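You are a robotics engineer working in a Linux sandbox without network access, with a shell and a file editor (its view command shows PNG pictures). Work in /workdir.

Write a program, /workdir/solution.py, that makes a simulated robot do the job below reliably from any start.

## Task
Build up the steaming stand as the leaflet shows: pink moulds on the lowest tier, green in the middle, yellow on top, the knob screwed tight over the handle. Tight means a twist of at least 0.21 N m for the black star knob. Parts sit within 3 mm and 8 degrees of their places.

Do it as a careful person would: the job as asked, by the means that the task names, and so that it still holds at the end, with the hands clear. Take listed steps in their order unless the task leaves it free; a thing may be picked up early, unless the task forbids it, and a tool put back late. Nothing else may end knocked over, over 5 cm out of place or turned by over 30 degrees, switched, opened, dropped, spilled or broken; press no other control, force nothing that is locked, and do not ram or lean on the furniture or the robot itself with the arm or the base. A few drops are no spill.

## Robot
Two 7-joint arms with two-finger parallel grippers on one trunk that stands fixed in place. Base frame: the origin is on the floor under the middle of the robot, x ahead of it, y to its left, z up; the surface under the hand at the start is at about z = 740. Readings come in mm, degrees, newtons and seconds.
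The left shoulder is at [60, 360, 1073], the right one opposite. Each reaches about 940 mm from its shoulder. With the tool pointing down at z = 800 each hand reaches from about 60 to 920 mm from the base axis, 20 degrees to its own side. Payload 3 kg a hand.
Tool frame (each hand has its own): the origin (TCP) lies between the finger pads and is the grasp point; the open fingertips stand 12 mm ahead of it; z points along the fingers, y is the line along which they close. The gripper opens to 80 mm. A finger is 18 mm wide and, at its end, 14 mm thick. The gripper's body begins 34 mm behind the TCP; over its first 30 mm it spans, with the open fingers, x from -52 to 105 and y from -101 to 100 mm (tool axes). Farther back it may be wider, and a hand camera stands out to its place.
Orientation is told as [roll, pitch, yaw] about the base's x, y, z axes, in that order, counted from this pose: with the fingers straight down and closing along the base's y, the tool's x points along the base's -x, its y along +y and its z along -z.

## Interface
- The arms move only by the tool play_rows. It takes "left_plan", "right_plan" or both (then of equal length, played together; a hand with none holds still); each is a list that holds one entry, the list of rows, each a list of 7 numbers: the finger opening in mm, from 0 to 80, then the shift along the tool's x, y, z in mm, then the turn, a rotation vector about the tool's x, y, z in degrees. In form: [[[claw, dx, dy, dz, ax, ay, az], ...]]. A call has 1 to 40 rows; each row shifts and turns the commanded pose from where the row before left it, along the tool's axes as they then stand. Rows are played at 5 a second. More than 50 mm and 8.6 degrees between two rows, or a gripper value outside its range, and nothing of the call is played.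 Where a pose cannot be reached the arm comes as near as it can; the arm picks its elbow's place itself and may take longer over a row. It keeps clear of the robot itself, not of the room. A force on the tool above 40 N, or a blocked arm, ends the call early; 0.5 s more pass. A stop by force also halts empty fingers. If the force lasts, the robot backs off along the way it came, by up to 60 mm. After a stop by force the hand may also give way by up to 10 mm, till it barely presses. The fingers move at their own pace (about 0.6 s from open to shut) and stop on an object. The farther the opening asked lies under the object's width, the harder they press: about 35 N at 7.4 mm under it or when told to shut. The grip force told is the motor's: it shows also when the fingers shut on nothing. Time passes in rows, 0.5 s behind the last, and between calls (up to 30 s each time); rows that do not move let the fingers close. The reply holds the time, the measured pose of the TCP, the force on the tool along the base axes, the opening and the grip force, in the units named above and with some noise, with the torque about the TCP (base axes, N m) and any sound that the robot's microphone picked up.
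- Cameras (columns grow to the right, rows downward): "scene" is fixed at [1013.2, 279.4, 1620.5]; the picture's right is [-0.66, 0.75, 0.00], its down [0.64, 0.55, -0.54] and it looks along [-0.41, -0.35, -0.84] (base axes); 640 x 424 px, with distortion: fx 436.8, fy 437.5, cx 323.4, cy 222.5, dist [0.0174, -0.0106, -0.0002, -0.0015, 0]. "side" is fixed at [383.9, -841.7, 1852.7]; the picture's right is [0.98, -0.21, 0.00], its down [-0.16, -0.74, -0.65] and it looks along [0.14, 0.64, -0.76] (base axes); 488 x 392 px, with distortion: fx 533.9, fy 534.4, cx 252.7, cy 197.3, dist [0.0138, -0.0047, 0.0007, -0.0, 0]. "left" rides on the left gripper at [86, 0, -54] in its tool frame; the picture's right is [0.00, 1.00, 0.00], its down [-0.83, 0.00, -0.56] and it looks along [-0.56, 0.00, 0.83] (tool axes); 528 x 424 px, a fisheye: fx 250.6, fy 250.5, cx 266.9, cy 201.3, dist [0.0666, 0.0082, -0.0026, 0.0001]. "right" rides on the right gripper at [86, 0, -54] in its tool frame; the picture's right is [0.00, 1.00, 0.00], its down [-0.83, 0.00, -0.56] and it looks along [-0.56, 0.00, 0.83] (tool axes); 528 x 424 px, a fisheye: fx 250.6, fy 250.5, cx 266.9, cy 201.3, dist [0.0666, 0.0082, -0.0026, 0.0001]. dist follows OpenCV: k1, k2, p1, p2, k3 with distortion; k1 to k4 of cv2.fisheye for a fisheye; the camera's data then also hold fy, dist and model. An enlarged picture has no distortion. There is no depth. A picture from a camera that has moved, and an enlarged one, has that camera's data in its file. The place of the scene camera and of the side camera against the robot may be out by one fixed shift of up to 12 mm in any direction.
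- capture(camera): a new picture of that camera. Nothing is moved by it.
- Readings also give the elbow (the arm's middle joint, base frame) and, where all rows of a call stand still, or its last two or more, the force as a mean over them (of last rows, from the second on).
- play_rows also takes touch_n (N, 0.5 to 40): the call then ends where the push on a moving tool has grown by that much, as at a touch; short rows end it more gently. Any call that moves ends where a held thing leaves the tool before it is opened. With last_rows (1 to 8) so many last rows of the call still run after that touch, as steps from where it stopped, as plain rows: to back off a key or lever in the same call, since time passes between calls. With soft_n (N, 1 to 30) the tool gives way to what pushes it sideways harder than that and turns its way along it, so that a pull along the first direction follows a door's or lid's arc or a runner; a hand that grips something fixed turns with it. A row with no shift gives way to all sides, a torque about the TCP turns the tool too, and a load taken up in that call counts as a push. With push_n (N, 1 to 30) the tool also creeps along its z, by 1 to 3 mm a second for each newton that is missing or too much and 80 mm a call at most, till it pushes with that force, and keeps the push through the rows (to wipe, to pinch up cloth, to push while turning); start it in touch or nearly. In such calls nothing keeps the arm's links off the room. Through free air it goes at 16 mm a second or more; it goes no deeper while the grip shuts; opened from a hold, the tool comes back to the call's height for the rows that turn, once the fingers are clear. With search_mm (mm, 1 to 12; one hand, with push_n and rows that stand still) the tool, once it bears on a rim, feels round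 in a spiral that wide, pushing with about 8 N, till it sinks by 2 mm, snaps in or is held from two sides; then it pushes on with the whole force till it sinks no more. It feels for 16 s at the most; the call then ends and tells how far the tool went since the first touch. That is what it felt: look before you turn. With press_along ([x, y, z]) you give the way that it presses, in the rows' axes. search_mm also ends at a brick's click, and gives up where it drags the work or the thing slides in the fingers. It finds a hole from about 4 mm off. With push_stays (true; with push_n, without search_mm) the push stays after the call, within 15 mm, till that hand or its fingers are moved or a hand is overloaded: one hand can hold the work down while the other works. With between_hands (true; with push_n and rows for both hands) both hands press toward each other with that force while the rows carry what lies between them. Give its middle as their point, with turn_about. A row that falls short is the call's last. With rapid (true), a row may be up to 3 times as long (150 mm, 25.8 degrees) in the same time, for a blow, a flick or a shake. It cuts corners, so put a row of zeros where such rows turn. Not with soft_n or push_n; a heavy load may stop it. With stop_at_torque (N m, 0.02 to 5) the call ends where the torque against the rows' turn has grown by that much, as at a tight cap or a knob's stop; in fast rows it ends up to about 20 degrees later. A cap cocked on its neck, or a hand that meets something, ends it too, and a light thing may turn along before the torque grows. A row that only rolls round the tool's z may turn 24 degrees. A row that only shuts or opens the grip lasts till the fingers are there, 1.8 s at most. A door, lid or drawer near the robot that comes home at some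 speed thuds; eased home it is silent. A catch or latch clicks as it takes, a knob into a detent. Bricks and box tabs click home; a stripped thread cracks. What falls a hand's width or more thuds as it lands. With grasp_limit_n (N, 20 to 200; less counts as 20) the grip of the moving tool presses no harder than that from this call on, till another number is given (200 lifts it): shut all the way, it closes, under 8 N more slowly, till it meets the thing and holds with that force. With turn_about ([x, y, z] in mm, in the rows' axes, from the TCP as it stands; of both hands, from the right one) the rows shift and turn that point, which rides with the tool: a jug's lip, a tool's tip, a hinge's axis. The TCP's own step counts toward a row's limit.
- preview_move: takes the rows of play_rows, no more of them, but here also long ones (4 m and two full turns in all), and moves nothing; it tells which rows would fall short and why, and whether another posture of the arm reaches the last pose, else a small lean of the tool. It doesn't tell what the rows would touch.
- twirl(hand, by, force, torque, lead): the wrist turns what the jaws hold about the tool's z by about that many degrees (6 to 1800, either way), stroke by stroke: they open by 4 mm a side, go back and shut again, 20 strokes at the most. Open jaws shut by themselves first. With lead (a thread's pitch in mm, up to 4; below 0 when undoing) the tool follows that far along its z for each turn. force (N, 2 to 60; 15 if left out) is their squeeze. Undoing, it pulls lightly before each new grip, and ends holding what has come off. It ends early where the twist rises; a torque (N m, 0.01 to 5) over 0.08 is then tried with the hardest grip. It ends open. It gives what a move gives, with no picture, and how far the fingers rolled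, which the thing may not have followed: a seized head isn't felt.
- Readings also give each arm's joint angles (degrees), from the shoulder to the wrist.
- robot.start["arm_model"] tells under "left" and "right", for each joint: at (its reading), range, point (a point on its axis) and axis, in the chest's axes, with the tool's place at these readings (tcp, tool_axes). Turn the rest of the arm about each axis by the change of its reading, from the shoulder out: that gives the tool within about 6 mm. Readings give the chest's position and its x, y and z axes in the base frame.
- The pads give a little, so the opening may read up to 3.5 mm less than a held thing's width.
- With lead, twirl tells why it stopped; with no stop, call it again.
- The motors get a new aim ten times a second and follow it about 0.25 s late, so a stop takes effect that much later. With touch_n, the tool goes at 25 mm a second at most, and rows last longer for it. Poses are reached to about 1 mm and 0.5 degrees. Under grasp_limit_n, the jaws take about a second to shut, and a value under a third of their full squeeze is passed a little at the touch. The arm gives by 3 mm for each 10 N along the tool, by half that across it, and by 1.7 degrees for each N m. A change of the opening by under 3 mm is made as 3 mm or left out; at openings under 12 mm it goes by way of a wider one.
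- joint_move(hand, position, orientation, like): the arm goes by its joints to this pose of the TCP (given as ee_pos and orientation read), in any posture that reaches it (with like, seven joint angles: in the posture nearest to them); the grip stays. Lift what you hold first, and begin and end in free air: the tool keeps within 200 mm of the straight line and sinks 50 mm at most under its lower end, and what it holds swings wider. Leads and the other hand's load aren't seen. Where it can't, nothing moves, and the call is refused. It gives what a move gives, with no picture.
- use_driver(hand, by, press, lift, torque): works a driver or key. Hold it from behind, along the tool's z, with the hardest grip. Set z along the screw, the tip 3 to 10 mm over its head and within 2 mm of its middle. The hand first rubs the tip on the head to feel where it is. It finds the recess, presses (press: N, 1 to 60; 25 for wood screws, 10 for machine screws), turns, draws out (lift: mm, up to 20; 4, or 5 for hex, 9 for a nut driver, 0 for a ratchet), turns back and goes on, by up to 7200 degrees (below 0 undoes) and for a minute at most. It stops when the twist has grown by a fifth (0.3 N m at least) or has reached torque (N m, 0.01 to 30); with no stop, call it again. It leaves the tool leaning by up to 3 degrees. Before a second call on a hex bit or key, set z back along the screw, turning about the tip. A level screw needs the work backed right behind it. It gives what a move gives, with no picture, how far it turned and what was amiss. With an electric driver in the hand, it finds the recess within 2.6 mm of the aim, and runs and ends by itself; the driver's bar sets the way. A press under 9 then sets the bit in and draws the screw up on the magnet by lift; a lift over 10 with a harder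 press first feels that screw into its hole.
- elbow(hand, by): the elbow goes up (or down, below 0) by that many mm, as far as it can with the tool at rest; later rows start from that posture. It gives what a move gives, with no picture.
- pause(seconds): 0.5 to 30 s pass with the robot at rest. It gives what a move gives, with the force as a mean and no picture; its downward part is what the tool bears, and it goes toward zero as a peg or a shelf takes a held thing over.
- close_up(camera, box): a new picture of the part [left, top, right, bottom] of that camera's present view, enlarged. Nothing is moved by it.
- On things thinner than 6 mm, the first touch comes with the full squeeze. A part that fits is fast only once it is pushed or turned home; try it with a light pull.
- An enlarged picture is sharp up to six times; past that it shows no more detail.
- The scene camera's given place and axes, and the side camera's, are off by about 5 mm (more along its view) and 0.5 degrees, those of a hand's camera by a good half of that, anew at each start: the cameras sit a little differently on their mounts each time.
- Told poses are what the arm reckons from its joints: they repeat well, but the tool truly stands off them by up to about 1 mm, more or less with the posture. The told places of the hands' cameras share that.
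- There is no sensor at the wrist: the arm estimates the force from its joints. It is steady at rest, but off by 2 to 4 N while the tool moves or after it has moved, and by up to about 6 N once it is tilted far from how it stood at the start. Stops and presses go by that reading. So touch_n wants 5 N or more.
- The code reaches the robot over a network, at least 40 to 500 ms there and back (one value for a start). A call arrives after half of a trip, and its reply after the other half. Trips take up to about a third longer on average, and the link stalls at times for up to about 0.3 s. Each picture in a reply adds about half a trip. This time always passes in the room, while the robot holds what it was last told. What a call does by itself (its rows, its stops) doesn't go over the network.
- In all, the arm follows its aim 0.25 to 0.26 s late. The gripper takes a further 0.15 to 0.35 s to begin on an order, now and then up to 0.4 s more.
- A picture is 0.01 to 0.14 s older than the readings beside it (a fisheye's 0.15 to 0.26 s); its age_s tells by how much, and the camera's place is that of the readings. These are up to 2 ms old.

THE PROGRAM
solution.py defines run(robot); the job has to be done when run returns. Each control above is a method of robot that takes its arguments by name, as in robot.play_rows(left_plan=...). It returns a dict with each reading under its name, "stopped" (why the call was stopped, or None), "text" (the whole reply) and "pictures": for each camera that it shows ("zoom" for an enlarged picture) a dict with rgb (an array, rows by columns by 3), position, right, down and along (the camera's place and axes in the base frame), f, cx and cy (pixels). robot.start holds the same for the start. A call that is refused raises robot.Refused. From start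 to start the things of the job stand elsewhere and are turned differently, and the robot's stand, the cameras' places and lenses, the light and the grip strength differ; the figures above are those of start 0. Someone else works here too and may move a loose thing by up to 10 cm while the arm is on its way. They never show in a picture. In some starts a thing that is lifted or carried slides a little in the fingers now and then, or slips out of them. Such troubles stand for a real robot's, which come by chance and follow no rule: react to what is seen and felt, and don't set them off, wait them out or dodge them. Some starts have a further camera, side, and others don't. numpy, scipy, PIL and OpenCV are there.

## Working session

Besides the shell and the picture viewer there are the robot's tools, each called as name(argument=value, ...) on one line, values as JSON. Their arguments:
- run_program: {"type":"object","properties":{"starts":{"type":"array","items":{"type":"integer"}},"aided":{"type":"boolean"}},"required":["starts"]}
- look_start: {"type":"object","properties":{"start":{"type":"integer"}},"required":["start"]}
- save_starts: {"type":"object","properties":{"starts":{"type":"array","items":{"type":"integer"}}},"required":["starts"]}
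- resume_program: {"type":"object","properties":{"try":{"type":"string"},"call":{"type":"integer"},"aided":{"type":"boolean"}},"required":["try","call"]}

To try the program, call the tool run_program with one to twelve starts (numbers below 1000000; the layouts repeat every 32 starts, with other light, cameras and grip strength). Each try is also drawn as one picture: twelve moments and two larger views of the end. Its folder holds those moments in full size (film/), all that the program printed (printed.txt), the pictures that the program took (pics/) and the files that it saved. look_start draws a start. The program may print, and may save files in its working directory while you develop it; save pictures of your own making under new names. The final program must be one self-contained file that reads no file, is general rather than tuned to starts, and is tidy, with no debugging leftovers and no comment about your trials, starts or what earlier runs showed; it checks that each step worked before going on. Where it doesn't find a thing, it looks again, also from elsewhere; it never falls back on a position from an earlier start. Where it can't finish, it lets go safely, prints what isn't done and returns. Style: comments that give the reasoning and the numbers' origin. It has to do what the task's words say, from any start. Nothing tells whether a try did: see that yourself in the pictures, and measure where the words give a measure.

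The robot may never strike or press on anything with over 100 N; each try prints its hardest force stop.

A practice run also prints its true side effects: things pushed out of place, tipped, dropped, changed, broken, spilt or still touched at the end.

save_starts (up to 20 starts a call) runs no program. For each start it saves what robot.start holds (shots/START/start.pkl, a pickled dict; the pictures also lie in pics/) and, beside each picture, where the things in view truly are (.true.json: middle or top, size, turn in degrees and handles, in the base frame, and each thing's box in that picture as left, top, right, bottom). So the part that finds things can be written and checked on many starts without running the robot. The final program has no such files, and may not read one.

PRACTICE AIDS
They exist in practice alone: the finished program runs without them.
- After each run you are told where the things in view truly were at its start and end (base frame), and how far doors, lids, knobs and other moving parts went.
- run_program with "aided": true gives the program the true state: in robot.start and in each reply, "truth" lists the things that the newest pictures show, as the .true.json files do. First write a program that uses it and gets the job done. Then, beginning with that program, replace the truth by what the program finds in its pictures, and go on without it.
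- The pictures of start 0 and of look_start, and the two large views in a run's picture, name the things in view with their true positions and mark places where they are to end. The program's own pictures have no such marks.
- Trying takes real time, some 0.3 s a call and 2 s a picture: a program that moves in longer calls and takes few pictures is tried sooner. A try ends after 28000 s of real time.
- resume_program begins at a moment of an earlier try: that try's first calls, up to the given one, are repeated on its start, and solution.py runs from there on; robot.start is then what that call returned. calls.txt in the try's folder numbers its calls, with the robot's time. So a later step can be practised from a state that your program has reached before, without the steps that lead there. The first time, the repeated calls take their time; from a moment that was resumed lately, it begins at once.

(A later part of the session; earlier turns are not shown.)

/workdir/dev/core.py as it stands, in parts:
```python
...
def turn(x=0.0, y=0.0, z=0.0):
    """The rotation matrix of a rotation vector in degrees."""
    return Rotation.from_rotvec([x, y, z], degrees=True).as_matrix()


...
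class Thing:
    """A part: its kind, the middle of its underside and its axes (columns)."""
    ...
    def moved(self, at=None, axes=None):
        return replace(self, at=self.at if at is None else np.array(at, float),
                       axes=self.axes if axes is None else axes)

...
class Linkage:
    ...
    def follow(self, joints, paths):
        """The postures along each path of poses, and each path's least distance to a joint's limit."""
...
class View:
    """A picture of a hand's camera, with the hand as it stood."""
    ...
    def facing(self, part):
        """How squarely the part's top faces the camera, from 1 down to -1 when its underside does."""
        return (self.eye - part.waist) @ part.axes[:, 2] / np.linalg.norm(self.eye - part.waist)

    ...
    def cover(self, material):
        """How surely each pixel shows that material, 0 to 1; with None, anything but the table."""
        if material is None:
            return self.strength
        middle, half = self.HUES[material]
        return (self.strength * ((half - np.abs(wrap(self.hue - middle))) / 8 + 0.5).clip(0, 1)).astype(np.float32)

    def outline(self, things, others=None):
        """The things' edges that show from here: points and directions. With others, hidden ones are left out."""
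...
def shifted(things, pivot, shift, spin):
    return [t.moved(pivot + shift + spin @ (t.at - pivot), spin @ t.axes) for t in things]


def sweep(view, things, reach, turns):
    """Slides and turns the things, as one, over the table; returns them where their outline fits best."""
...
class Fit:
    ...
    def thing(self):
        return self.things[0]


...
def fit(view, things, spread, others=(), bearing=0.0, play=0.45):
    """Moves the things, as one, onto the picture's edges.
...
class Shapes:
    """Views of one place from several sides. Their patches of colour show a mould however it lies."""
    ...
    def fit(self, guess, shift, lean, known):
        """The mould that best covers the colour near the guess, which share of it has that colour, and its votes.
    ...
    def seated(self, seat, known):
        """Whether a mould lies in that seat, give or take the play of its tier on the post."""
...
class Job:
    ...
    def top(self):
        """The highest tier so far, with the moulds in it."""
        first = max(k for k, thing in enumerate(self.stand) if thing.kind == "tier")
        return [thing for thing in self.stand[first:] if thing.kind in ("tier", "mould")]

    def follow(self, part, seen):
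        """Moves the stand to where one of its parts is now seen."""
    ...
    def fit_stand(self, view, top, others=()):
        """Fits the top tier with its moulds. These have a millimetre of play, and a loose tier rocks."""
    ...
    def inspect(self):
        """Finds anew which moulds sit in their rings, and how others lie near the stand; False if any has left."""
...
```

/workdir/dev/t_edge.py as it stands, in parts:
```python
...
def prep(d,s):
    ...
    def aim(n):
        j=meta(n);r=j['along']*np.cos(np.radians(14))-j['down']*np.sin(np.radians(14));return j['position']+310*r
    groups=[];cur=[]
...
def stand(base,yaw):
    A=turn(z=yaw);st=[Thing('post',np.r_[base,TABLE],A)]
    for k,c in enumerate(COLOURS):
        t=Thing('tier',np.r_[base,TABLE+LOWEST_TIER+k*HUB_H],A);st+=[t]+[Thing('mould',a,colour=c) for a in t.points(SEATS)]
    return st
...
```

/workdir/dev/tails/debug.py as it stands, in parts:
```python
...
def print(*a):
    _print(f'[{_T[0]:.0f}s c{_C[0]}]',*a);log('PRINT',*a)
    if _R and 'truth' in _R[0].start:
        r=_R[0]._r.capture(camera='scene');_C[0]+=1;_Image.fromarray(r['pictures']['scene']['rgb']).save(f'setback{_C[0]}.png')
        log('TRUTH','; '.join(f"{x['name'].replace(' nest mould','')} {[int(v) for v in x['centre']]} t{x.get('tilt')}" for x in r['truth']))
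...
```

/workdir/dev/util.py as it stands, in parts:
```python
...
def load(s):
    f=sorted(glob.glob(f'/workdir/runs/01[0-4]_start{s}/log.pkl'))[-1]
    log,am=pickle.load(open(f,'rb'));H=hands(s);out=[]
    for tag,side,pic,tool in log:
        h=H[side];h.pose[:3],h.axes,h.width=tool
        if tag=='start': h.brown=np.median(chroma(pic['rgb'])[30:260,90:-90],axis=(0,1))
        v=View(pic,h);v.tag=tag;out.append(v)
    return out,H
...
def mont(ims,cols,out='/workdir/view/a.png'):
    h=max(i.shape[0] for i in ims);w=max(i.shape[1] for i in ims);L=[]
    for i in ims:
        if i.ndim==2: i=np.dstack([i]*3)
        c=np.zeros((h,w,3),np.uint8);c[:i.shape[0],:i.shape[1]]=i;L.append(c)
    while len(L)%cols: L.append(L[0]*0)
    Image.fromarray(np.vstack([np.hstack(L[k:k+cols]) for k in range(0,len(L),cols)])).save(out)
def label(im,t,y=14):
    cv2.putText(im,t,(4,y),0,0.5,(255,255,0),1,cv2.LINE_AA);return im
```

```bash
cd /workdir; sed -i "s/-j\['down'\]\*np.sin/+j['down']*np.sin/" dev/t_edge.py; time python3 dev/t_edge.py 2>&1 | head -60
```

```text
055 91 655_zoom right 1.8 [694. -25.] -12 [0.6  0.68 0.6  0.62]
055 85 472_zoom left 2.2 [665. -17.] 3 [0.74 0.63 0.65 0.59]
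055 68 455_zoom right 1.8 [691. -42.] -2 [0.63 0.57 0.57 0.68]
055 67 468_zoom right 1.1 [679. -15.] -14 [0.51 0.52 0.58 0.6 ]
055 66 494_zoom left 1.5 [660.  35.] -7 [0.66 0.54 0.54]
055 65 489_zoom right 3.4 [ 669. -140.] -2 [0.64 0.57 0.61 0.55]
055 64 374_zoom right 2.3 [655. -31.] 0 [0.61 0.55 0.67 0.66]
055 63 560_zoom right 2.2 [722.   8.] -10 [0.6  0.44 0.54 0.41]
055 62 597_zoom right 3.9 [648.  43.] -25 [0.59 0.51 0.47 0.64]
055 62 610_zoom left 1.7 [648.  43.] -26 [0.83 0.67 0.56 0.55]
055 61 no cal
055 60 447_zoom right 2.1 [731.  16.] 3 [0.53 0.55 0.53 0.73]
055 58 530_zoom left 3.8 [667. -16.] -4 [0.67 0.51 0.59 0.51]
053 78 no cal
053 71 376_zoom right 3.1 [651.  62.] -3 [0.57 0.61 0.66 0.62]
053 59 494_zoom right 1.5 [706. -12.] -44 [0.82 0.65 0.53 0.64]
053 57 508_zoom right 1.2 [701.  22.] -8 [0.57 0.66 0.58 0.75]
053 56 420_zoom right 1.2 [646. -28.] -5 [0.6  0.6  0.66 0.66]
053 55 428_zoom right 1.4 [ 613. -148.] -1 [0.63 0.62 0.72 0.62]
053 54 408_zoom left 3.6 [655. -21.] -5 [0.64 0.49 0.53 0.54]
053 53 725_zoom right 1.4 [663. -18.] 3 [0.74 0.77 0.62 0.73]
053 52 467_zoom left 2.9 [656. -18.] -12 [0.62 0.48 0.47 0.55]
053 51 408_zoom right 2.0 [650. -77.] 8 [0.59 0.62 0.68 0.68]
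053 50 640_zoom right 1.7 [650. -54.] -3 [0.57 0.67 0.67 0.66]
053 49 424_zoom right 1.5 [666. -21.] 1 [0.55 0.6  0.57 0.7 ]
051 48 488_zoom right 2.1 [ 690. -219.] -11 [0.63 0.7  0.69 0.57]
051 46 685_zoom left 0.6 [636.  24.] -2 [0.91 0.8  0.76]
051 45 416_zoom right 2.6 [680. -30.] -10 [0.5  0.67 0.63 0.57]
051 44 1025_zoom left 3.7 [676. -31.] -11 [0.55 0.53 0.68]
051 42 1197_zoom right 3.3 [677. -68.] -28 [0.74 0.68 0.48 0.54]
051 41 431_zoom right 1.4 [714. -15.] 3 [0.57 0.57 0.53 0.59]
051 40 518_zoom right 1.4 [725. -22.] -2 [0.75 0.52 0.52 0.52]
051 37 527_zoom right 2.8 [699.  31.] 11 [0.56 0.49 0.52 0.67]
051 35 458_zoom right 3.3 [682. -17.] -18 [0.58 0.32 0.29 0.3 ]
051 33 431_zoom right 1.7 [ 668. -140.] -8 [0.62 0.58 0.71 0.59]
051 32 405_zoom right 1.5 [656. -30.] 0 [0.69 0.65 0.53 0.62]
050 34 481_zoom right 3.2 [655.  36.] -4 [0.57 0.62 0.56 0.68]
050 31 611_zoom right 1.3 [718.   4.] -6 [0.55 0.47 0.58 0.76]
050 30 564_zoom right 1.5 [648.  41.] -3 [0.59 0.52 0.53 0.66]
050 29 no cal
050 28 651_zoom right 2.0 [733.  14.] -7 [0.45 0.55 0.56 0.76]
050 26 no cal
real	0m57.018s
user	1m48.618s
sys	0m2.052s
```

```bash
cd /workdir; cat > dev/t_edge2.py <<'EOF'
from t_edge import *
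class Hh: pass
def views(x):
    V=[]
    for p,tool in x['pics']:
        h=Hh();h.mount,h.bias,h.brown=x['mount'],x['bias'],x['brown'];h.pose=np.r_[tool[0],0,0];h.axes=tool[1];h.width=tool[2];V.append(View(p,h))
    return V
def one2(a):
    d,s,x=a;V=views(x);st=stand(x['base'],x['yaw']);rows=[]
    sh=Shapes(V,np.r_[x['base'],840.],135)
    for k,seat in enumerate([t for t in st if t.kind=='mould']):
        kn=[t for t in st if t is not seat];E=[]
        for v in V:
            n=len(v.outline([seat])[0]);sight=len(v.outline([seat],kn)[0])/n
            if sight<0.55: continue
            a=fit(v,[seat],(4,4,1,0,0,0),kn,play=0.6);b=fit(v,[seat.moved(seat.at+(0,0,2))],(7,7,3,12,12,0),kn,play=0.6)
            E.append((sight,v.facing(seat),a.match,b.match,b.thing.lean,*b.thing.axes[:2,2],*(b.thing.waist-seat.waist),*(a.thing.waist-seat.waist)))
        mould,share,votes=sh.fit(seat,4,10,kn);off=mould.waist-seat.waist
        level=sh.fit(seat.moved(seat.at+(0,0,.7)),np.array([4,4,0]),0,kn)[2]
        rows.append(dict(d=d,s=s,n=x['names'][0],k=k,colour=seat.colour,at=seat.at,E=np.array(E),share=share,lean=mould.lean,off=off,gain=(votes-level)*1.7**2,axis=mould.axes[:,2]))
    return rows
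if __name__=='__main__':
    from multiprocessing import Pool
    R=pickle.load(open('/workdir/dev/insp.pkl','rb'))
    with Pool(2) as P: rows=sum(P.map(one2,R,1),[])
    pickle.dump(rows,open('/workdir/dev/insp2.pkl','wb'))
EOF
cd dev; time python3 t_edge2.py 2>&1 | head; python3 - <<'EOF'
import pickle,numpy as np
np.set_printoptions(suppress=True,precision=2,linewidth=170)
rows=pickle.load(open('insp2.pkl','rb'));print(len(rows))
print('views per seat',np.bincount([len(r['E']) for r in rows]))
for r in rows:
    if r['s']==62 and r['colour']=='green' and r['at'][0]<610: print(r['n'],r['lean'],r['off'],r['gain']);print(r['E'])
def stat(r):
    E=r['E']
    return (E[:,3]-E[:,2]).mean() if len(E) else 0
for r in sorted(rows,key=lambda r:-stat(r))[:14]: print(r['d'],r['s'],r['n'],r['colour'],r['at'][:2].round(),'%.2f'%stat(r),'blob %.1f'%r['lean'],r['off'],'%.0f'%r['gain'],'|',r['E'][:,2],r['E'][:,3],r['E'][:,4])
print('blob')
for r in sorted(rows,key=lambda r:-r['off'][2])[:24]: print(r['d'],r['s'],r['n'],r['colour'],r['at'][:2].round(),'%.2f'%stat(r),'blob %.1f'%r['lean'],r['off'],'%.0f'%r['gain'],'|',*(r['E'][:,2:5].T if len(r['E']) else ()))
EOF
```

```text
456
views per seat [ 11  40 126 174 105]
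597_zoom 13.72417603774473 [-0.63  7.54  5.94] 331.1943
[[ 1.    0.53  0.17  0.48 13.04 -0.23 -0.    2.22  6.83 -0.64 -0.03  2.48 -0.  ]
 [ 0.93  0.55  0.38  0.71 16.37  0.04 -0.28  2.31  9.89  2.8  -3.77  1.44 -0.03]
 [ 0.65  0.46  0.45  0.44  3.25  0.04  0.04  2.62 -2.24  0.9   1.1  -0.44 -0.16]]
610_zoom 12.343971470571063 [-0.79  8.59  3.06] 131.78358
[[ 1.    0.51  0.27  0.54  1.32  0.02  0.01 -1.54  8.11 -1.49  3.47  1.28  0.18]
 [ 0.89  0.56  0.35  0.42  4.42  0.01 -0.08 -6.75  3.94  0.82 -6.01  3.19  0.13]]
055 60 447_zoom green [769.  59.] 0.40 blob 13.9 [-4.27  0.82  3.62] 35 | [0.4] [0.79] [6.28]
055 62 597_zoom green [701.  62.] 0.38 blob 4.9 [ 3.89 -1.69 -2.3 ] 191 | [0.26 0.36] [0.62 0.76] [ 3.16 11.86]
050 30 564_zoom pink [690.  79.] 0.37 blob 5.6 [ 1.46  2.22 -1.92] 61 | [0.44] [0.8] [7.13]
051 45 416_zoom pink [726.   2.] 0.34 blob 12.4 [ 1.44  3.23 -4.67] 80 | [0.28] [0.62] [14.69]
050 30 564_zoom green [690.  79.] 0.30 blob 3.5 [ 3.09 -5.04 -1.76] 105 | [0.23 0.47] [0.5 0.8] [ 9.33 10.6 ]
051 48 488_zoom pink [ 737. -187.] 0.29 blob 4.9 [ 2.    2.14 -2.41] 95 | [0.33 0.43] [0.81 0.53] [ 8.14 12.09]
051 35 458_zoom green [708. -68.] 0.25 blob 7.7 [ 1.7   0.96 -3.23] 188 | [0.6  0.41] [1.   0.51] [12.94  9.96]
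055 65 489_zoom pink [ 711. -102.] 0.25 blob 1.1 [ 0.3   2.21 -0.2 ] 38 | [0.24] [0.49] [11.83]
050 30 564_zoom green [610.  83.] 0.25 blob 2.2 [6.48 4.96 0.63] 40 | [0.34 0.35 0.47] [0.59 0.69 0.61] [11.85  7.75  5.01]
053 52 467_zoom green [703.  12.] 0.24 blob 0.9 [ 1.93 -0.46 -0.48] 69 | [0.3  0.42 0.58] [0.67 0.61 0.75] [15.21  4.34  5.2 ]
055 58 530_zoom pink [704. -59.] 0.24 blob 2.4 [ 1.94  0.19 -0.72] 23 | [0.38] [0.62] [10.18]
050 30 564_zoom green [685.  -1.] 0.23 blob 3.1 [-3.96 -4.78 -1.15] 143 | [0.15 0.25 0.55] [0.54 0.49 0.6 ] [7.22 2.22 3.37]
051 35 458_zoom green [732.   9.] 0.22 blob 8.7 [ 0.91  0.96 -3.93] 171 | [0.42 0.26] [0.55 0.56] [6.62 6.61]
051 45 416_zoom green [726.   2.] 0.21 blob 0.8 [ 0.96  1.92 -0.63] 62 | [0.5  0.54] [0.66 0.81] [ 1.31 10.3 ]
blob
055 62 597_zoom green [595.  24.] 0.21 blob 13.7 [-0.63  7.54  5.94] 331 | [0.17 0.38 0.45] [0.48 0.71 0.44] [13.04 16.37  3.25]
053 59 494_zoom pink [704.  45.] 0.01 blob 16.8 [-10.9    1.96   5.67] 55 | [0.72] [0.74] [0.28]
053 59 494_zoom pink [762. -10.] -0.02 blob 8.2 [ 3.02 -6.93  5.49] 50 | [0.54] [0.52] [12.94]
055 60 447_zoom green [769.  59.] 0.40 blob 13.9 [-4.27  0.82  3.62] 35 | [0.4] [0.79] [6.28]
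055 60 447_zoom pink [769.  59.] 0.00 blob 20.8 [-6.13  2.28  3.61] 9 |
055 62 610_zoom green [595.  24.] 0.16 blob 12.3 [-0.79  8.59  3.06] 132 | [0.27 0.35] [0.54 0.42] [1.32 4.42]
051 42 1197_zoom green [661. -14.] 0.07 blob 8.1 [9.58 2.1  2.77] 20 | [0.78 0.43] [0.79 0.56] [1.59 9.08]
051 40 518_zoom green [767.  16.] 0.12 blob 5.7 [-2.9   1.72  2.03] 29 | [0.55] [0.67] [4.66]
051 42 1197_zoom green [622. -84.] 0.12 blob 4.2 [-2.1   9.25  1.87] 20 | [0.43 0.51 0.76] [0.57 0.69 0.79] [5.04 3.07 0.51]
051 46 685_zoom green [675. -17.] 0.14 blob 18.8 [1.41 1.73 1.43] 65 | [0.5  0.41] [0.65 0.54] [13.    5.41]
050 28 651_zoom green [778.  49.] 0.00 blob 7.6 [0.32 0.74 1.41] 33 |
051 37 527_zoom green [730.  78.] 0.11 blob 2.8 [-3.59  1.88  1.15] 8 | [0.63] [0.74] [1.92]
051 40 518_zoom pink [767.  16.] 0.00 blob 2.4 [-0.75  2.54  1.11] 12 |
050 30 564_zoom green [605.   3.] 0.11 blob 10.3 [-4.41  5.6   1.11] 31 | [0.76 0.25 0.41] [0.63 0.59 0.54] [4.75 1.83 6.74]
053 57 508_zoom pink [747.  57.] 0.00 blob 4.6 [ 0.53 -1.21  1.03] 9 |
053 54 408_zoom green [692. -64.] 0.04 blob 2.9 [1.31 0.81 0.82] 13 | [0.69 0.61] [0.63 0.76] [18.28  2.93]
051 46 685_zoom green [598.  65.] 0.08 blob 3.1 [-1.33  0.62  0.8 ] 49 | [0.44 0.64] [0.58 0.66] [4.82 1.88]
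051 46 685_zoom yellow [595. -15.] 0.00 blob 2.6 [-0.49  0.36  0.8 ] 84 | [0.98 0.82 0.46] [0.98 0.85 0.44] [0.43 1.16 2.5 ]
055 63 560_zoom pink [754. -38.] 0.00 blob 18.5 [-3.22  0.8   0.76] 20 |
055 63 560_zoom green [754. -38.] 0.08 blob 6.5 [-0.7   3.09  0.71] 6 | [0.64] [0.72] [6.85]
055 66 494_zoom green [616.   0.] 0.05 blob 3.4 [-1.6   1.25  0.65] 17 | [0.58] [0.63] [2.56]
050 30 564_zoom green [610.  83.] 0.25 blob 2.2 [6.48 4.96 0.63] 40 | [0.34 0.35 0.47] [0.59 0.69 0.61] [11.85  7.75  5.01]
055 62 597_zoom green [629.  96.] 0.04 blob 1.8 [7.53 2.59 0.61] 14 | [0.47 0.56] [0.51 0.6 ] [15.86  1.24]
053 56 420_zoom green [682. -71.] -0.04 blob 1.6 [1.14 1.13 0.57] 35 | [0.63 0.67] [0.53 0.69] [5.66 0.8 ]
real	1m24.030s
user	2m35.766s
sys	0m7.453s
```

```bash
cd /workdir/dev; head -40 t_seated.py | cut -c1-220; cat > t_edge3.py <<'EOF'
from t_edge2 import *
def stats(sh,seat,kn):
    level=sh.fit(seat.moved(seat.at+(0,0,.7)),np.array([4,4,0]),0,kn)[2]
    out=[]
    for z in (3,4.5):
        m,share,votes=sh.fit(seat.moved(seat.at+(0,0,z)),np.array([4,4,0]),10,kn)
        out+=[(votes-level)*1.7**2,m.lean,np.hypot(*(m.waist-seat.waist)[:2])]
    return out
def one3(a):
    d,s,x=a;V=views(x);rows=[];rng=np.random.default_rng(s)
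    sh=Shapes(V,np.r_[x['base'],840.],135)
    for rep in range(8 if s==62 else 1):
        st=stand(x['base']+(rng.normal(size=2)*1.5 if rep else 0),x['yaw']+(rng.normal()*2.5 if rep else 0))
        for k,seat in enumerate([t for t in st if t.kind=='mould']):
            pos=s==62 and seat.colour=='green' and seat.at[0]<610
            if rep and not pos: continue
            kn=[t for t in st if t is not seat];o=stats(sh,seat,kn)
            if pos:
                m,share,votes=sh.fit(seat,4,10,kn);o+=[m.lean,(m.waist-seat.waist)[2],sh.seated(seat,kn)]
            rows.append((d,s,x['names'][0],seat.colour,seat.at[:2].round(),pos,np.array(o)))
    return rows
if __name__=='__main__':
    from multiprocessing import Pool
    R=pickle.load(open('/workdir/dev/insp.pkl','rb'))
    with Pool(2) as P: rows=sum(P.map(one3,R,1),[])
    for r in rows:
        if r[5]: print(*r)
    print()
    for r in sorted([r for r in rows if not r[5]],key=lambda r:-r[6][3])[:12]: print(*r)
    print()
    for r in sorted([r for r in rows if not r[5]],key=lambda r:-r[6][0])[:8]: print(*r)
EOF
time python3 t_edge3.py 2>&1 | head -50
```

```text
import sys,re;sys.path.insert(0,'/workdir/dev')
import core,pickle,glob
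from core import *
from replay import replay as load
core.log=lambda *a:None
rows=[]
for d in sys.argv[1:]:
    L=open(d+'/log.txt').read().split('\n');W=None;grp=None
    for i,l in enumerate(L):
        if 'WATCH' in l: W=l
        m=re.match(r'fit (\d+) \w+ tier',l)
        if m: grp=int(m[1])
        if l.startswith('seated'):
            n=int(L[i-1].split()[1]);view,things,spread,others,b=load(f'{d}/fit{n:03d}.pkl')
            mould=things[0]
            if mould.colour=='pink' and n%3: continue
            m=re.search(r'base \[\s*(\S+)\s+(\S+?)\s*\] (\S+)',W);c=np.array([float(m[1]),float(m[2])]);by=float(m[3])
            v=mould.at[:2]-c;q=int((np.degrees(np.arctan2(v[1],v[0]))-by)%360//90)
            t=re.search(rf'{mould.colour[0]}{q}:dz(\S+) t(\d+)',W);bad=bool(t and (abs(float(t[1]))>2.5 or int(t[2])>6))
            level=fit(view,[mould],(3,3,0,0,0,0),others,play=0.6)
            l2=fit(view,[mould],(3,3,1.5,1.5,1.5,0),others,play=0.6)
            a=fit_askew(view,mould,8,others)
            ray=view.eye-mould.at
            rows.append((bad,d[-8:],n,t[0] if t else '',level.match,np.linalg.norm(level.thing.at-mould.at),l2.match,np.hypot(*(l2.thing.at-mould.at)[:2]),l2.thing.at[2]-mould.at[2],a.match,a.thing.lean,a.thing.points([0
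for r in sorted(rows,key=lambda r:(r[0],r[6])):
    if r[0] or r[6]<0.9: print('BAD' if r[0] else 'ok ',r[1],r[2],f'{r[3]:14s} level {r[4]:.2f} off {r[5]:.1f} | rock {r[6]:.2f} off {r[7]:.1f} dz {r[8]:.1f} | free {r[9]:.2f} lean {r[10]:.0f} dz {r[11]:.1f} | ang {r[12]
print(len(rows),sum(r[0] for r in rows),'max off ok',max(r[7] for r in rows if not r[0]))
055 62 597_zoom green [595.  24.] True [248.54  10.54   8.33 316.74  11.46   8.21  13.72   5.94   0.  ]
055 62 597_zoom green [593.  23.] True [273.39  21.88  10.   342.75  11.48   9.66  12.57   6.3    0.  ]
055 62 597_zoom green [594.  24.] True [262.99   9.96   9.19 351.42  11.5    9.02  10.65   4.58   0.  ]
055 62 597_zoom green [593.  24.] True [265.88  18.76   8.01 303.45  14.11   8.58  13.96   6.05   0.  ]
055 62 597_zoom green [594.  23.] True [260.1   10.84   8.96 342.75  11.1    8.99  12.2    5.6    0.  ]
055 62 597_zoom green [597.  23.] True [262.99  12.83  10.11 332.35  10.47   9.64  11.63   4.5    0.  ]
055 62 597_zoom green [595.  24.] True [280.33   9.02   8.58 339.86  11.69   8.67  13.2    5.82   0.  ]
055 62 597_zoom green [598.  16.] True [265.3   11.86  17.08 271.08  13.96  16.85  12.5    4.28   0.  ]
055 62 610_zoom green [595.  24.] True [137.56  12.49   8.56  89.59   9.25   8.52  12.34   3.06   0.  ]
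055 62 610_zoom green [593.  23.] True [139.3   12.08   9.49 129.47  12.77   9.74  10.55   3.12   0.  ]
055 62 610_zoom green [594.  23.] True [144.5   12.53   9.27  89.59  23.25   8.6   12.     3.36   0.  ]
055 62 610_zoom green [594.  24.] True [141.61  12.14   8.98 104.62  12.46   8.03  13.26   3.46   0.  ]
055 62 610_zoom green [594.  23.] True [147.39  12.57   9.27 102.88   9.54   8.99  13.02   3.39   0.  ]
055 62 610_zoom green [597.  23.] True [ 86.12  13.81   9.8  112.71   9.85  10.3   13.61   3.45   0.  ]
055 62 610_zoom green [595.  24.] True [147.39  12.52   8.91  98.26  11.82   8.33  12.06   3.26   0.  ]
055 62 610_zoom green [599.  16.] True [169.93   8.26  16.58 148.55  10.38  17.25  10.23   3.8    0.  ]

051 44 1025_zoom yellow [629. -63.] False [709.78  64.96   5.12 614.41  65.     6.52]
055 66 494_zoom yellow [616.   0.] False [384.37  62.52   0.79 252.59  65.81   2.33]
053 59 494_zoom pink [762. -10.] False [47.4   4.69  6.65 47.4   4.91  7.3 ]
051 46 685_zoom yellow [595. -15.] False [43.93 12.94  0.26 46.24 13.37  0.63]
051 46 685_zoom green [675. -17.] False [56.64 19.7   1.8  41.04 22.4   1.87]
055 60 447_zoom green [769.  59.] False [32.37 10.71  3.86 34.68 15.13  5.7 ]
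050 30 564_zoom pink [690.  79.] False [36.99 25.83  5.16 34.1  28.02  5.42]
051 44 1025_zoom pink [708. -78.] False [27.74 49.2   3.2  32.95 47.17  3.9 ]
053 59 494_zoom pink [704.  45.] False [23.12  9.09  7.74 26.01  8.64  8.38]
051 35 458_zoom pink [732.   9.] False [27.17 47.61 10.11 21.39 53.73 12.29]
055 63 560_zoom pink [754. -38.] False [16.76 16.74  4.55 10.98 25.44  5.26]
051 37 527_zoom green [730.  78.] False [10.98  7.4   5.69  7.51 11.03  6.21]

051 44 1025_zoom yellow [629. -63.] False [709.78  64.96   5.12 614.41  65.     6.52]
055 66 494_zoom yellow [616.   0.] False [384.37  62.52   0.79 252.59  65.81   2.33]
051 44 1025_zoom yellow [723.   0.] False [150.86  53.83   8.43 -31.21  55.78   6.8 ]
050 31 611_zoom yellow [753. -40.] False [116.18  67.56   0.32 -42.77  66.53   1.05]
055 68 455_zoom yellow [650. -80.] False [ 113.29   47.69    5.75 -524.25    9.64    4.47]
051 37 527_zoom yellow [730.  78.] False [108.66  18.78   0.47 -82.08  22.73   0.86]
051 35 458_zoom pink [708. -68.] False [ 96.53  26.52  12.39 -18.5   17.78   8.36]
050 28 651_zoom yellow [778.  49.] False [ 71.09  21.61   0.82 -46.82  20.11   0.86]
real	1m28.223s
user	2m36.738s
sys	0m13.992s
```

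```bash
cd /workdir/dev; cat > t_edge4.py <<'EOF'
from t_edge import *
H,view,groups=prep('055',62);print(groups)
old=Shapes.seated
def seated(self,seat,known):
    r=old(self,seat,known);m,share,votes=self.fit(seat,4,10,known);off=m.waist-seat.waist
    if seat.colour=='green' or not r:
        level=self.fit(seat.moved(seat.at+(0,0,.7)),np.array([4,4,0]),0,known)[2]
        print('    ',seat.colour,seat.at[:2].round(),'share %.2f lean %.1f'%(share,m.lean),off.round(1),'gain %.0f'%((votes-level)*2.89),r)
    return r
Shapes.seated=seated
for dyaw in (0,-4,4):
  job=Job.__new__(Job);job.loose=[];job.setbacks=0;job.doubted=[];job.span=(0,0,0)
  mid=groups[-2][1];job.stand=stand(mid[:2],1)
  for t in job.stand[6:11]:
      m,=shifted([t],job.stand[0].at,0,turn(z=dyaw));t.at,t.axes=m.at,m.axes
  job.stand+=[Thing('handle',np.r_[mid[:2],906]),Thing('knob',np.r_[mid[:2],919.4])]
  for (g,mid),side in zip(groups[-2:],('right','left')):
    V=[view(n,H[side],80 if job.setbacks else 60) for n in g]
    if job.setbacks:
        v=view('608_zoom',H['left'],80);top=job.top();f=job.fit_stand(v,sweep(v,top,10,range(-44,45,4)));print('  from above',f.match,f.thing.at,f.thing.yaw);job.follow(top[0],f.thing)
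    job.around=lambda p,d,r:Shapes(V,p,r)
    try: print(dyaw,g[0],job.inspect(),job.stand[0].at,[round(t.yaw,1) for t in job.stand if t.kind=='tier'],[(t.name,t.at.round(),round(t.lean)) for t in job.loose])
    except Blocked as e: print(e)
    job.setbacks=1
EOF
python3 t_edge4.py 2>&1 | head -60
```

```text
[(['490_zoom', '492_zoom', '494_zoom', '496_zoom'], array([645.19,  41.  , 841.71])), (['516_zoom', '518_zoom', '520_zoom', '522_zoom'], array([648.25,  41.52, 840.48])), (['597_zoom', '599_zoom', '601_zoom', '603_zoom'], array([648.03,  41.24, 841.5 ])), (['610_zoom', '612_zoom', '614_zoom', '616_zoom'], array([647.35,  42.56, 841.64]))]
     green [703.  63.] share 0.91 lean 5.9 [ 0.8 -1.8 -2.8] gain 143 True
     green [631.  97.] share 0.95 lean 2.3 [5.5 2.  0.5] gain 6 True
     green [597.  24.] share 0.87 lean 10.8 [-2.6  8.   4.9] gain 324 False
     green [670. -10.] share 0.90 lean 2.9 [-5.8 -1.7 -0.5] gain 17 True
0 597_zoom False [650.23  43.63 740.  ] [np.float64(-25.0), np.float64(-25.0), np.float64(-25.0)] [('green mould', array([593.,  35., 813.]), 13)]
  from above 0.8211009174311926 [648.33  42.6  860.  ] -25.505403271636943
     green [699.  61.] share 0.91 lean 18.3 [ 4.2 -5.5 -7.7] gain 195 True
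     green [626.  95.] share 0.96 lean 1.5 [8.4 3.4 0.7] gain 3 True
     green [593.  22.] share 0.87 lean 22.1 [1.3 9.3 5.5] gain 125 False
     green [665. -11.] share 0.88 lean 0.3 [-2.1  0.7  0.1] gain 20 True
0 610_zoom True [645.78  41.82 740.  ] [np.float64(-25.0), np.float64(-25.0), np.float64(-25.6)] [('green mould', array([595.,  33., 843.]), 177)]
     green [705.  59.] share 0.91 lean 6.5 [-0.2  1.9 -2.8] gain 150 True
     green [635.  98.] share 0.95 lean 1.9 [1.6 1.  0.2] gain 20 True
     green [596.  28.] share 0.88 lean 12.3 [-1.2  4.   5. ] gain 263 False
     green [666. -11.] share 0.93 lean 3.2 [-1.6 -0.4 -0.9] gain 52 True
-4 597_zoom False [650.23  43.63 740.  ] [np.float64(-25.0), np.float64(-29.0), np.float64(-25.0)] [('green mould', array([593.,  36., 814.]), 15)]
  from above 0.8211009174311926 [648.33  42.6  860.  ] -25.505403271636943
     green [700.  57.] share 0.90 lean 18.4 [ 2.7 -3.1 -7.8] gain 92 True
     green [630.  96.] share 0.96 lean 5.1 [ 5.1  2.4 -0.3] gain 43 True
     green [591.  26.] share 0.86 lean 17.5 [3.3 6.3 2.1] gain 61 False
     green [661. -13.] share 0.89 lean 6.3 [ 1.4  1.4 -0.8] gain 49 True
-4 610_zoom True [645.78  41.82 740.  ] [np.float64(-25.0), np.float64(-29.0), np.float64(-25.6)] [('green mould', array([600.,  34., 845.]), 163)]
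     green [702.  67.] share 0.90 lean 3.9 [ 2.3 -6.4 -2.7] gain 198 True
     green [627.  95.] share 0.94 lean 1.8 [9.3 3.5 0.9] gain 14 True
     green [599.  21.] share 0.87 lean 9.3 [-4.2 11.8  4.4] gain 301 False
     green [673.  -8.] share 0.92 lean 11.1 [-9.1 -3.3  2.5] gain 61 False
4 597_zoom False [650.23  43.63 740.  ] [np.float64(-25.0), np.float64(-21.0), np.float64(-25.0)] [('green mould', array([579.,  30., 836.]), 111), ('green mould', array([664., -11., 808.]), 1)]
  from above 0.8211009174311926 [648.33  42.6  860.  ] -25.505403271636943
     green [697.  65.] share 0.91 lean 9.3 [  5.3 -10.   -5.8] gain 232 True
     green [623.  93.] share 0.96 lean 1.3 [12.7  4.5  0.7] gain 2 True
     green [594.  19.] share 0.87 lean 19.8 [-0.  13.1  5.1] gain 232 False
     green [669. -10.] share 0.85 lean 1.0 [-5.4 -0.6  0.2] gain 12 True
4 610_zoom True [645.78  41.82 740.  ] [np.float64(-25.0), np.float64(-21.0), np.float64(-25.6)] [('green mould', array([588.,  36., 846.]), 157)]
```

```bash
cd /workdir/dev; cat > t_edge5.py <<'EOF'
from t_edge2 import *
R=pickle.load(open('/workdir/dev/insp.pkl','rb'));ims=[]
for d,s,x in R:
    if (d,s) in (('055',66),('051',44),('055',68)):
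        for v in views(x)[:3]:
            c=cv2.morphologyEx(v.cover('yellow'),cv2.MORPH_CLOSE,np.ones((5,5)))>0.5
            im=v.rgb.copy();im[c]=(0.4*im[c]+0.6*np.array([0,80,255])).astype(np.uint8);ims.append(label(im,f'{s}'))
mont(ims,3)
EOF
python3 t_edge5.py
```

```text
(no output)
```

View /workdir/view/a.png

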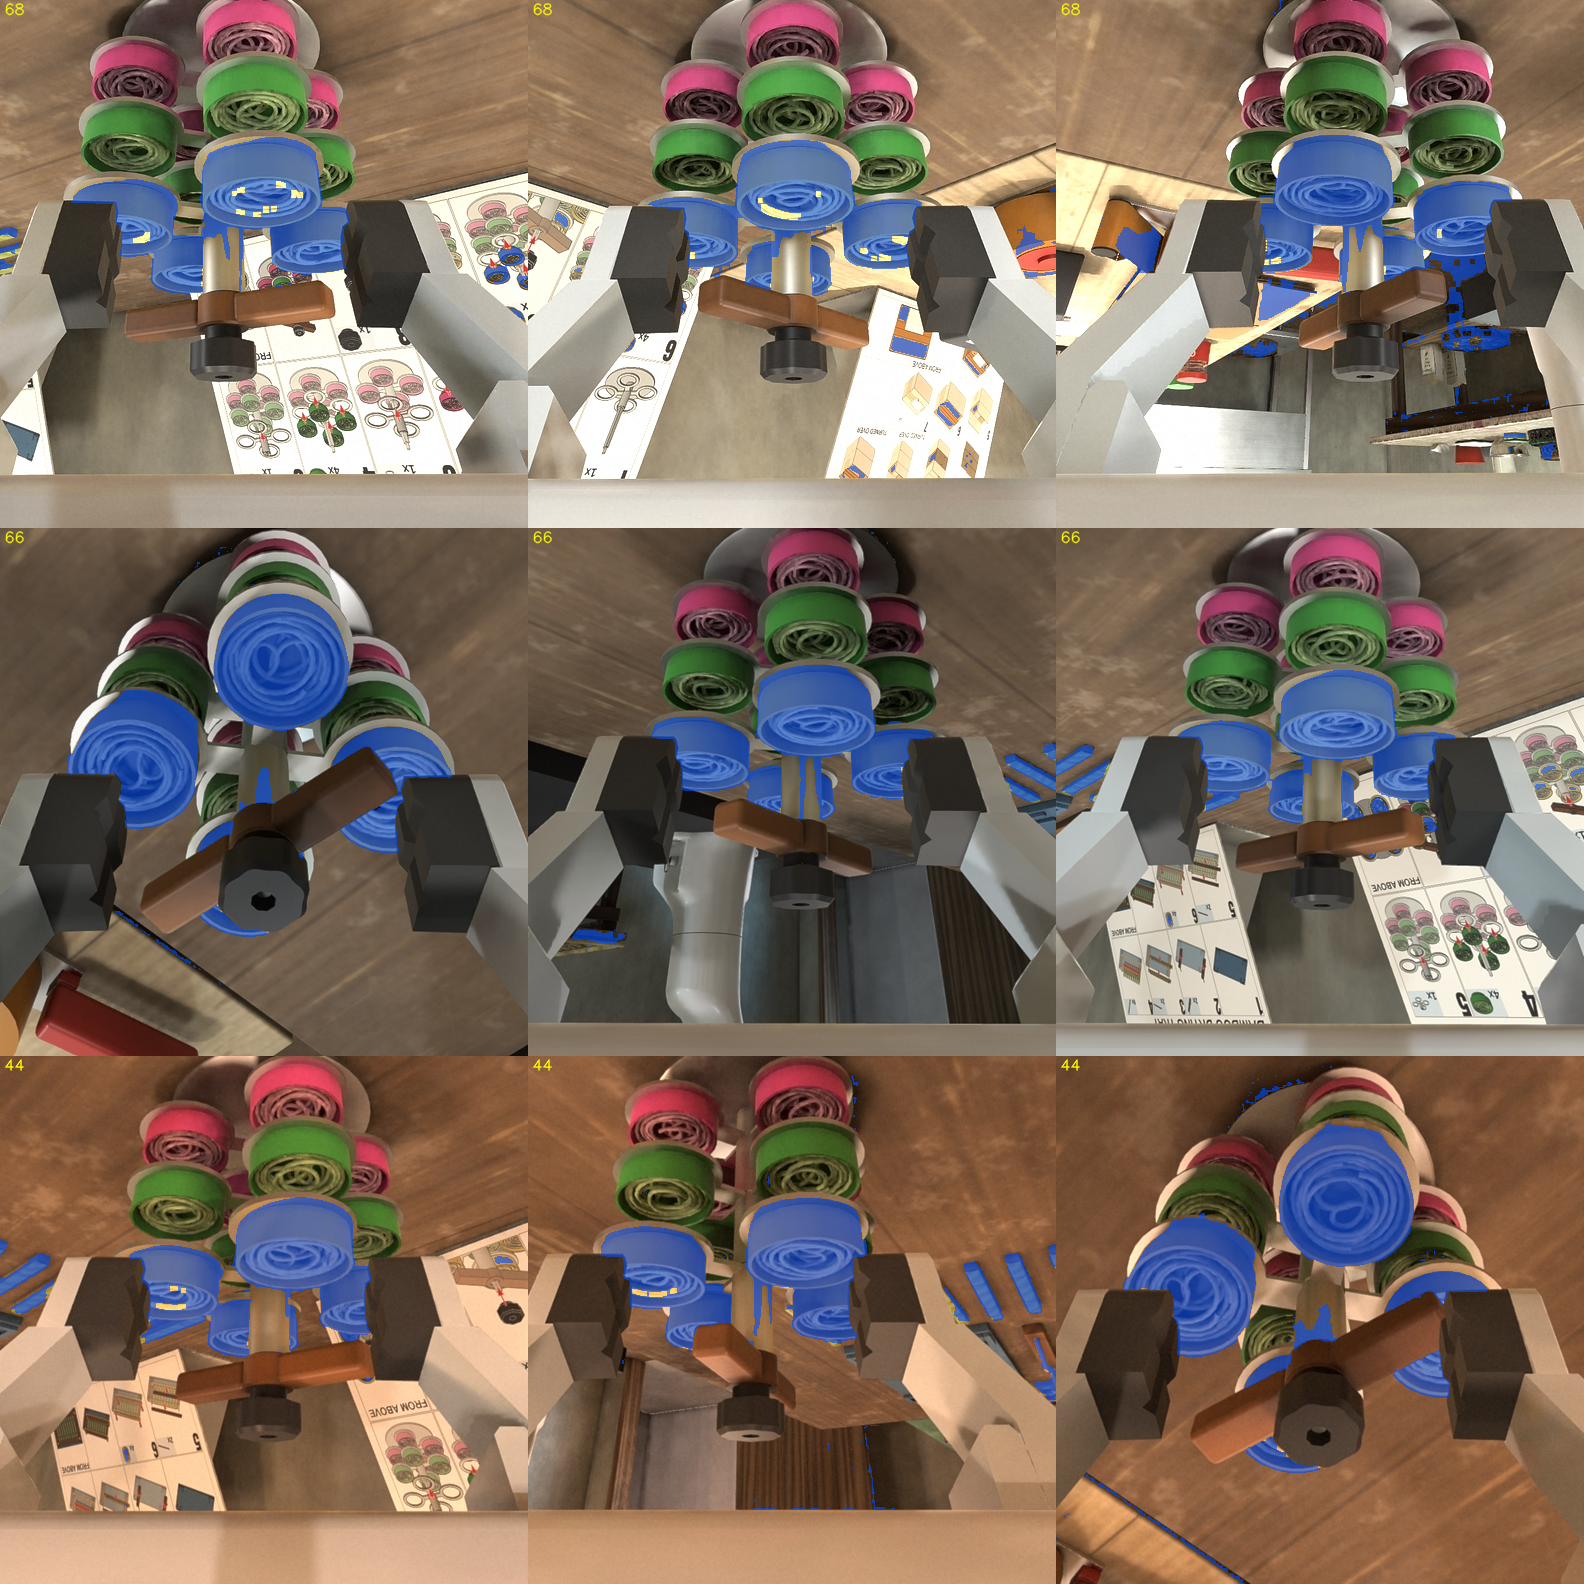

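```bash
cd /workdir; grep -c "left its ring" runs/05[0135]_start*/printed.txt | grep -v ":0"; for s in 055_start63 053_start71 053_start78; do cat runs/$s/printed.txt; done; cd dev; cat > t_edge6.py <<'EOF'
from t_edge import *
old=Shapes.seated
def seated(self,seat,known):
    r=old(self,seat,known);m,share,votes=self.fit(seat,4,10,known);off=m.waist-seat.waist
    if off[2]>1.5 or not r:
        level=self.fit(seat.moved(seat.at+(0,0,.7)),np.array([4,4,0]),0,known)[2]
        print('    ',seat.colour,seat.at[:2].round(),'share %.2f lean %.1f'%(share,m.lean),off.round(1),'gain %.0f'%((votes-level)*2.89),r,flush=True)
    return r
Shapes.seated=seated
def build(mid,yaw,dyaw,hy):
    job=Job.__new__(Job);job.loose=[];job.setbacks=1;job.doubted=[];job.span=(0,0,0)
    job.stand=stand(mid[:2],yaw)
    for t in job.stand[6:11]:
        m,=shifted([t],job.stand[0].at,0,turn(z=dyaw));t.at,t.axes=m.at,m.axes
    job.stand+=[Thing('handle',np.r_[mid[:2],906],turn(z=hy)),Thing('knob',np.r_[mid[:2],919.4])]
    return job
def side(H,view,g,mid,yaw):
    best=None
    for h in H.values():
        V=[view(n,h,70) for n in g];st=stand(mid,yaw)
        P=np.array([fit(v,st[11:16],(4,4,0,0,0,4),st[:11],play=1.2).thing.at[:2] for v in V]);sc=P.std(0).sum()
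        if best is None or sc<best[0]: best=sc,h.side
    return best[1]
for d,s,base,yaw,hy,G in (('055',62,(648,43),-25.5,-26,None),('055',63,(722,9),-10,-101,([544,546,548,550],[560,562,564,566])),('053',71,(656,63),-4,-5,([434,436,438,440],[446,448,450,453]))):
    if str(s) not in sys.argv[1:]: continue
    H,view,groups=prep(d,s);G=[[f'{n}_zoom' for n in g] for g in G] if G else [g for g,_ in groups[-2:]]
    base=np.array(base,float);S=[side(H,view,g,base,yaw) for g in G];print(s,G,S)
    VV=[[view(n,H[k],w) for n in g] for g,k,w in zip(G,S,(60,80))]
    for dyaw in (0,-4,4):
        for name,V in (('first',VV[0]),('second',VV[1]),('both',VV[0]+VV[1])):
            job=build(base,yaw,dyaw,hy);job.around=lambda p,d,r:Shapes(V,p,r)
            print(s,dyaw,name,job.inspect(),job.stand[0].at[:2].round(1),flush=True)
EOF
(python3 t_edge6.py 62 > /tmp/a.txt 2>&1 &  python3 t_edge6.py 63 71 > /tmp/b.txt 2>&1; wait); head -50 /tmp/a.txt; head -70 /tmp/b.txt
```

```text
runs/050_start26/printed.txt:1
runs/050_start31/printed.txt:1
runs/051_start41/printed.txt:1
runs/051_start42/printed.txt:3
runs/051_start44/printed.txt:2
runs/051_start46/printed.txt:2
runs/053_start71/printed.txt:1
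runs/053_start78/printed.txt:1
runs/055_start62/printed.txt:1
runs/055_start63/printed.txt:1
Setback: the post is no longer where it was seen.
Setback: the handle slipped out of the fingers.
Setback: a mould has left its ring.
Done: all parts are on the stand, and the knob is tight.
Setback: a mould has left its ring.
Done: all parts are on the stand, and the knob is tight.
Setback: a mould has left its ring.
Done: all parts are on the stand, and the knob is tight.
62 [['597_zoom', '599_zoom', '601_zoom', '603_zoom'], ['610_zoom', '612_zoom', '614_zoom', '616_zoom']] ['right', 'left']
     green [596.  25.] share 0.87 lean 12.5 [-1.9  7.6  4.9] gain 323 False
62 0 first False [649.6  43.5]
     green [592.  23.] share 0.87 lean 10.3 [2.5 9.2 3.3] gain 150 False
62 0 second False [645.7  41.9]
     green [592.  23.] share 0.87 lean 18.8 [1.9 8.8 2.9] gain 377 False
62 0 both False [645.7  41.9]
     green [595.  28.] share 0.88 lean 12.0 [-0.8  3.9  4.8] gain 238 False
62 -4 first False [649.6  43.5]
     green [591.  27.] share 0.86 lean 16.9 [3.4 5.9 2.3] gain 50 True
62 -4 second True [645.7  41.9]
     green [591.  27.] share 0.88 lean 13.5 [3.1 4.6 5.9] gain 305 False
62 -4 both False [645.7  41.9]
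     green [598.  21.] share 0.87 lean 9.4 [-3.  11.   3.8] gain 327 False
     green [672.  -8.] share 0.92 lean 8.7 [-8.4 -3.2  2.4] gain 25 True
62 4 first False [649.6  43.5]
     green [594.  19.] share 0.87 lean 21.7 [ 0.2 12.5  4.7] gain 166 False
62 4 second False [645.7  41.9]
     green [594.  19.] share 0.87 lean 10.3 [ 1.  12.8  3.3] gain 473 False
62 4 both False [645.7  41.9]
63 [['544_zoom', '546_zoom', '548_zoom', '550_zoom'], ['560_zoom', '562_zoom', '564_zoom', '566_zoom']] ['right', 'left']
63 0 first True [719.5   7.1]
     green [752. -39.] share 0.97 lean 37.7 [-1.   2.1  3.6] gain 1 True
     pink [752. -39.] share 0.92 lean 10.6 [-1.6  0.2  1.8] gain 3 True
63 0 second True [719.2   7.3]
63 0 both True [719.2   7.3]
63 -4 first True [719.5   7.1]
     green [748. -41.] share 0.92 lean 7.7 [3.6 4.3 3.6] gain 17 True
     pink [752. -39.] share 0.86 lean 34.7 [-3.3 -0.4  5.4] gain 42 True
63 -4 second True [719.2   7.3]
63 -4 both True [719.2   7.3]
63 4 first True [719.5   7.1]
     green [755. -37.] share 0.94 lean 9.6 [-2.6 -0.   2.1] gain 3 True
     pink [752. -39.] share 0.91 lean 7.0 [-1.8  0.7  1.8] gain 12 True
63 4 second True [719.2   7.3]
63 4 both True [719.2   7.3]
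71 [['434_zoom', '436_zoom', '438_zoom', '440_zoom'], ['446_zoom', '448_zoom', '450_zoom', '453_zoom']] ['left', 'left']
71 0 first True [654.   61.9]
     yellow [611.  25.] share 0.97 lean 5.5 [2.1 1.9 2. ] gain 78 True
71 0 second True [654.2  61.9]
71 0 both True [654.2  61.9]
     green [688.  17.] share 0.84 lean 11.2 [5.3 6.5 2.1] gain 168 True
71 -4 first True [654.   61.9]
     yellow [611.  25.] share 0.97 lean 5.5 [2.1 1.9 2. ] gain 78 True
     green [688.  17.] share 0.83 lean 12.1 [5.9 5.7 2.2] gain 171 True
71 -4 second True [654.2  61.9]
     green [688.  17.] share 0.82 lean 10.2 [6.1 6.4 2.6] gain 317 False
71 -4 both False [654.2  61.9]
71 4 first True [654.   61.9]
     yellow [611.  25.] share 0.97 lean 5.5 [2.1 1.9 2. ] gain 78 True
71 4 second True [654.2  61.9]
71 4 both True [654.2  61.9]
```

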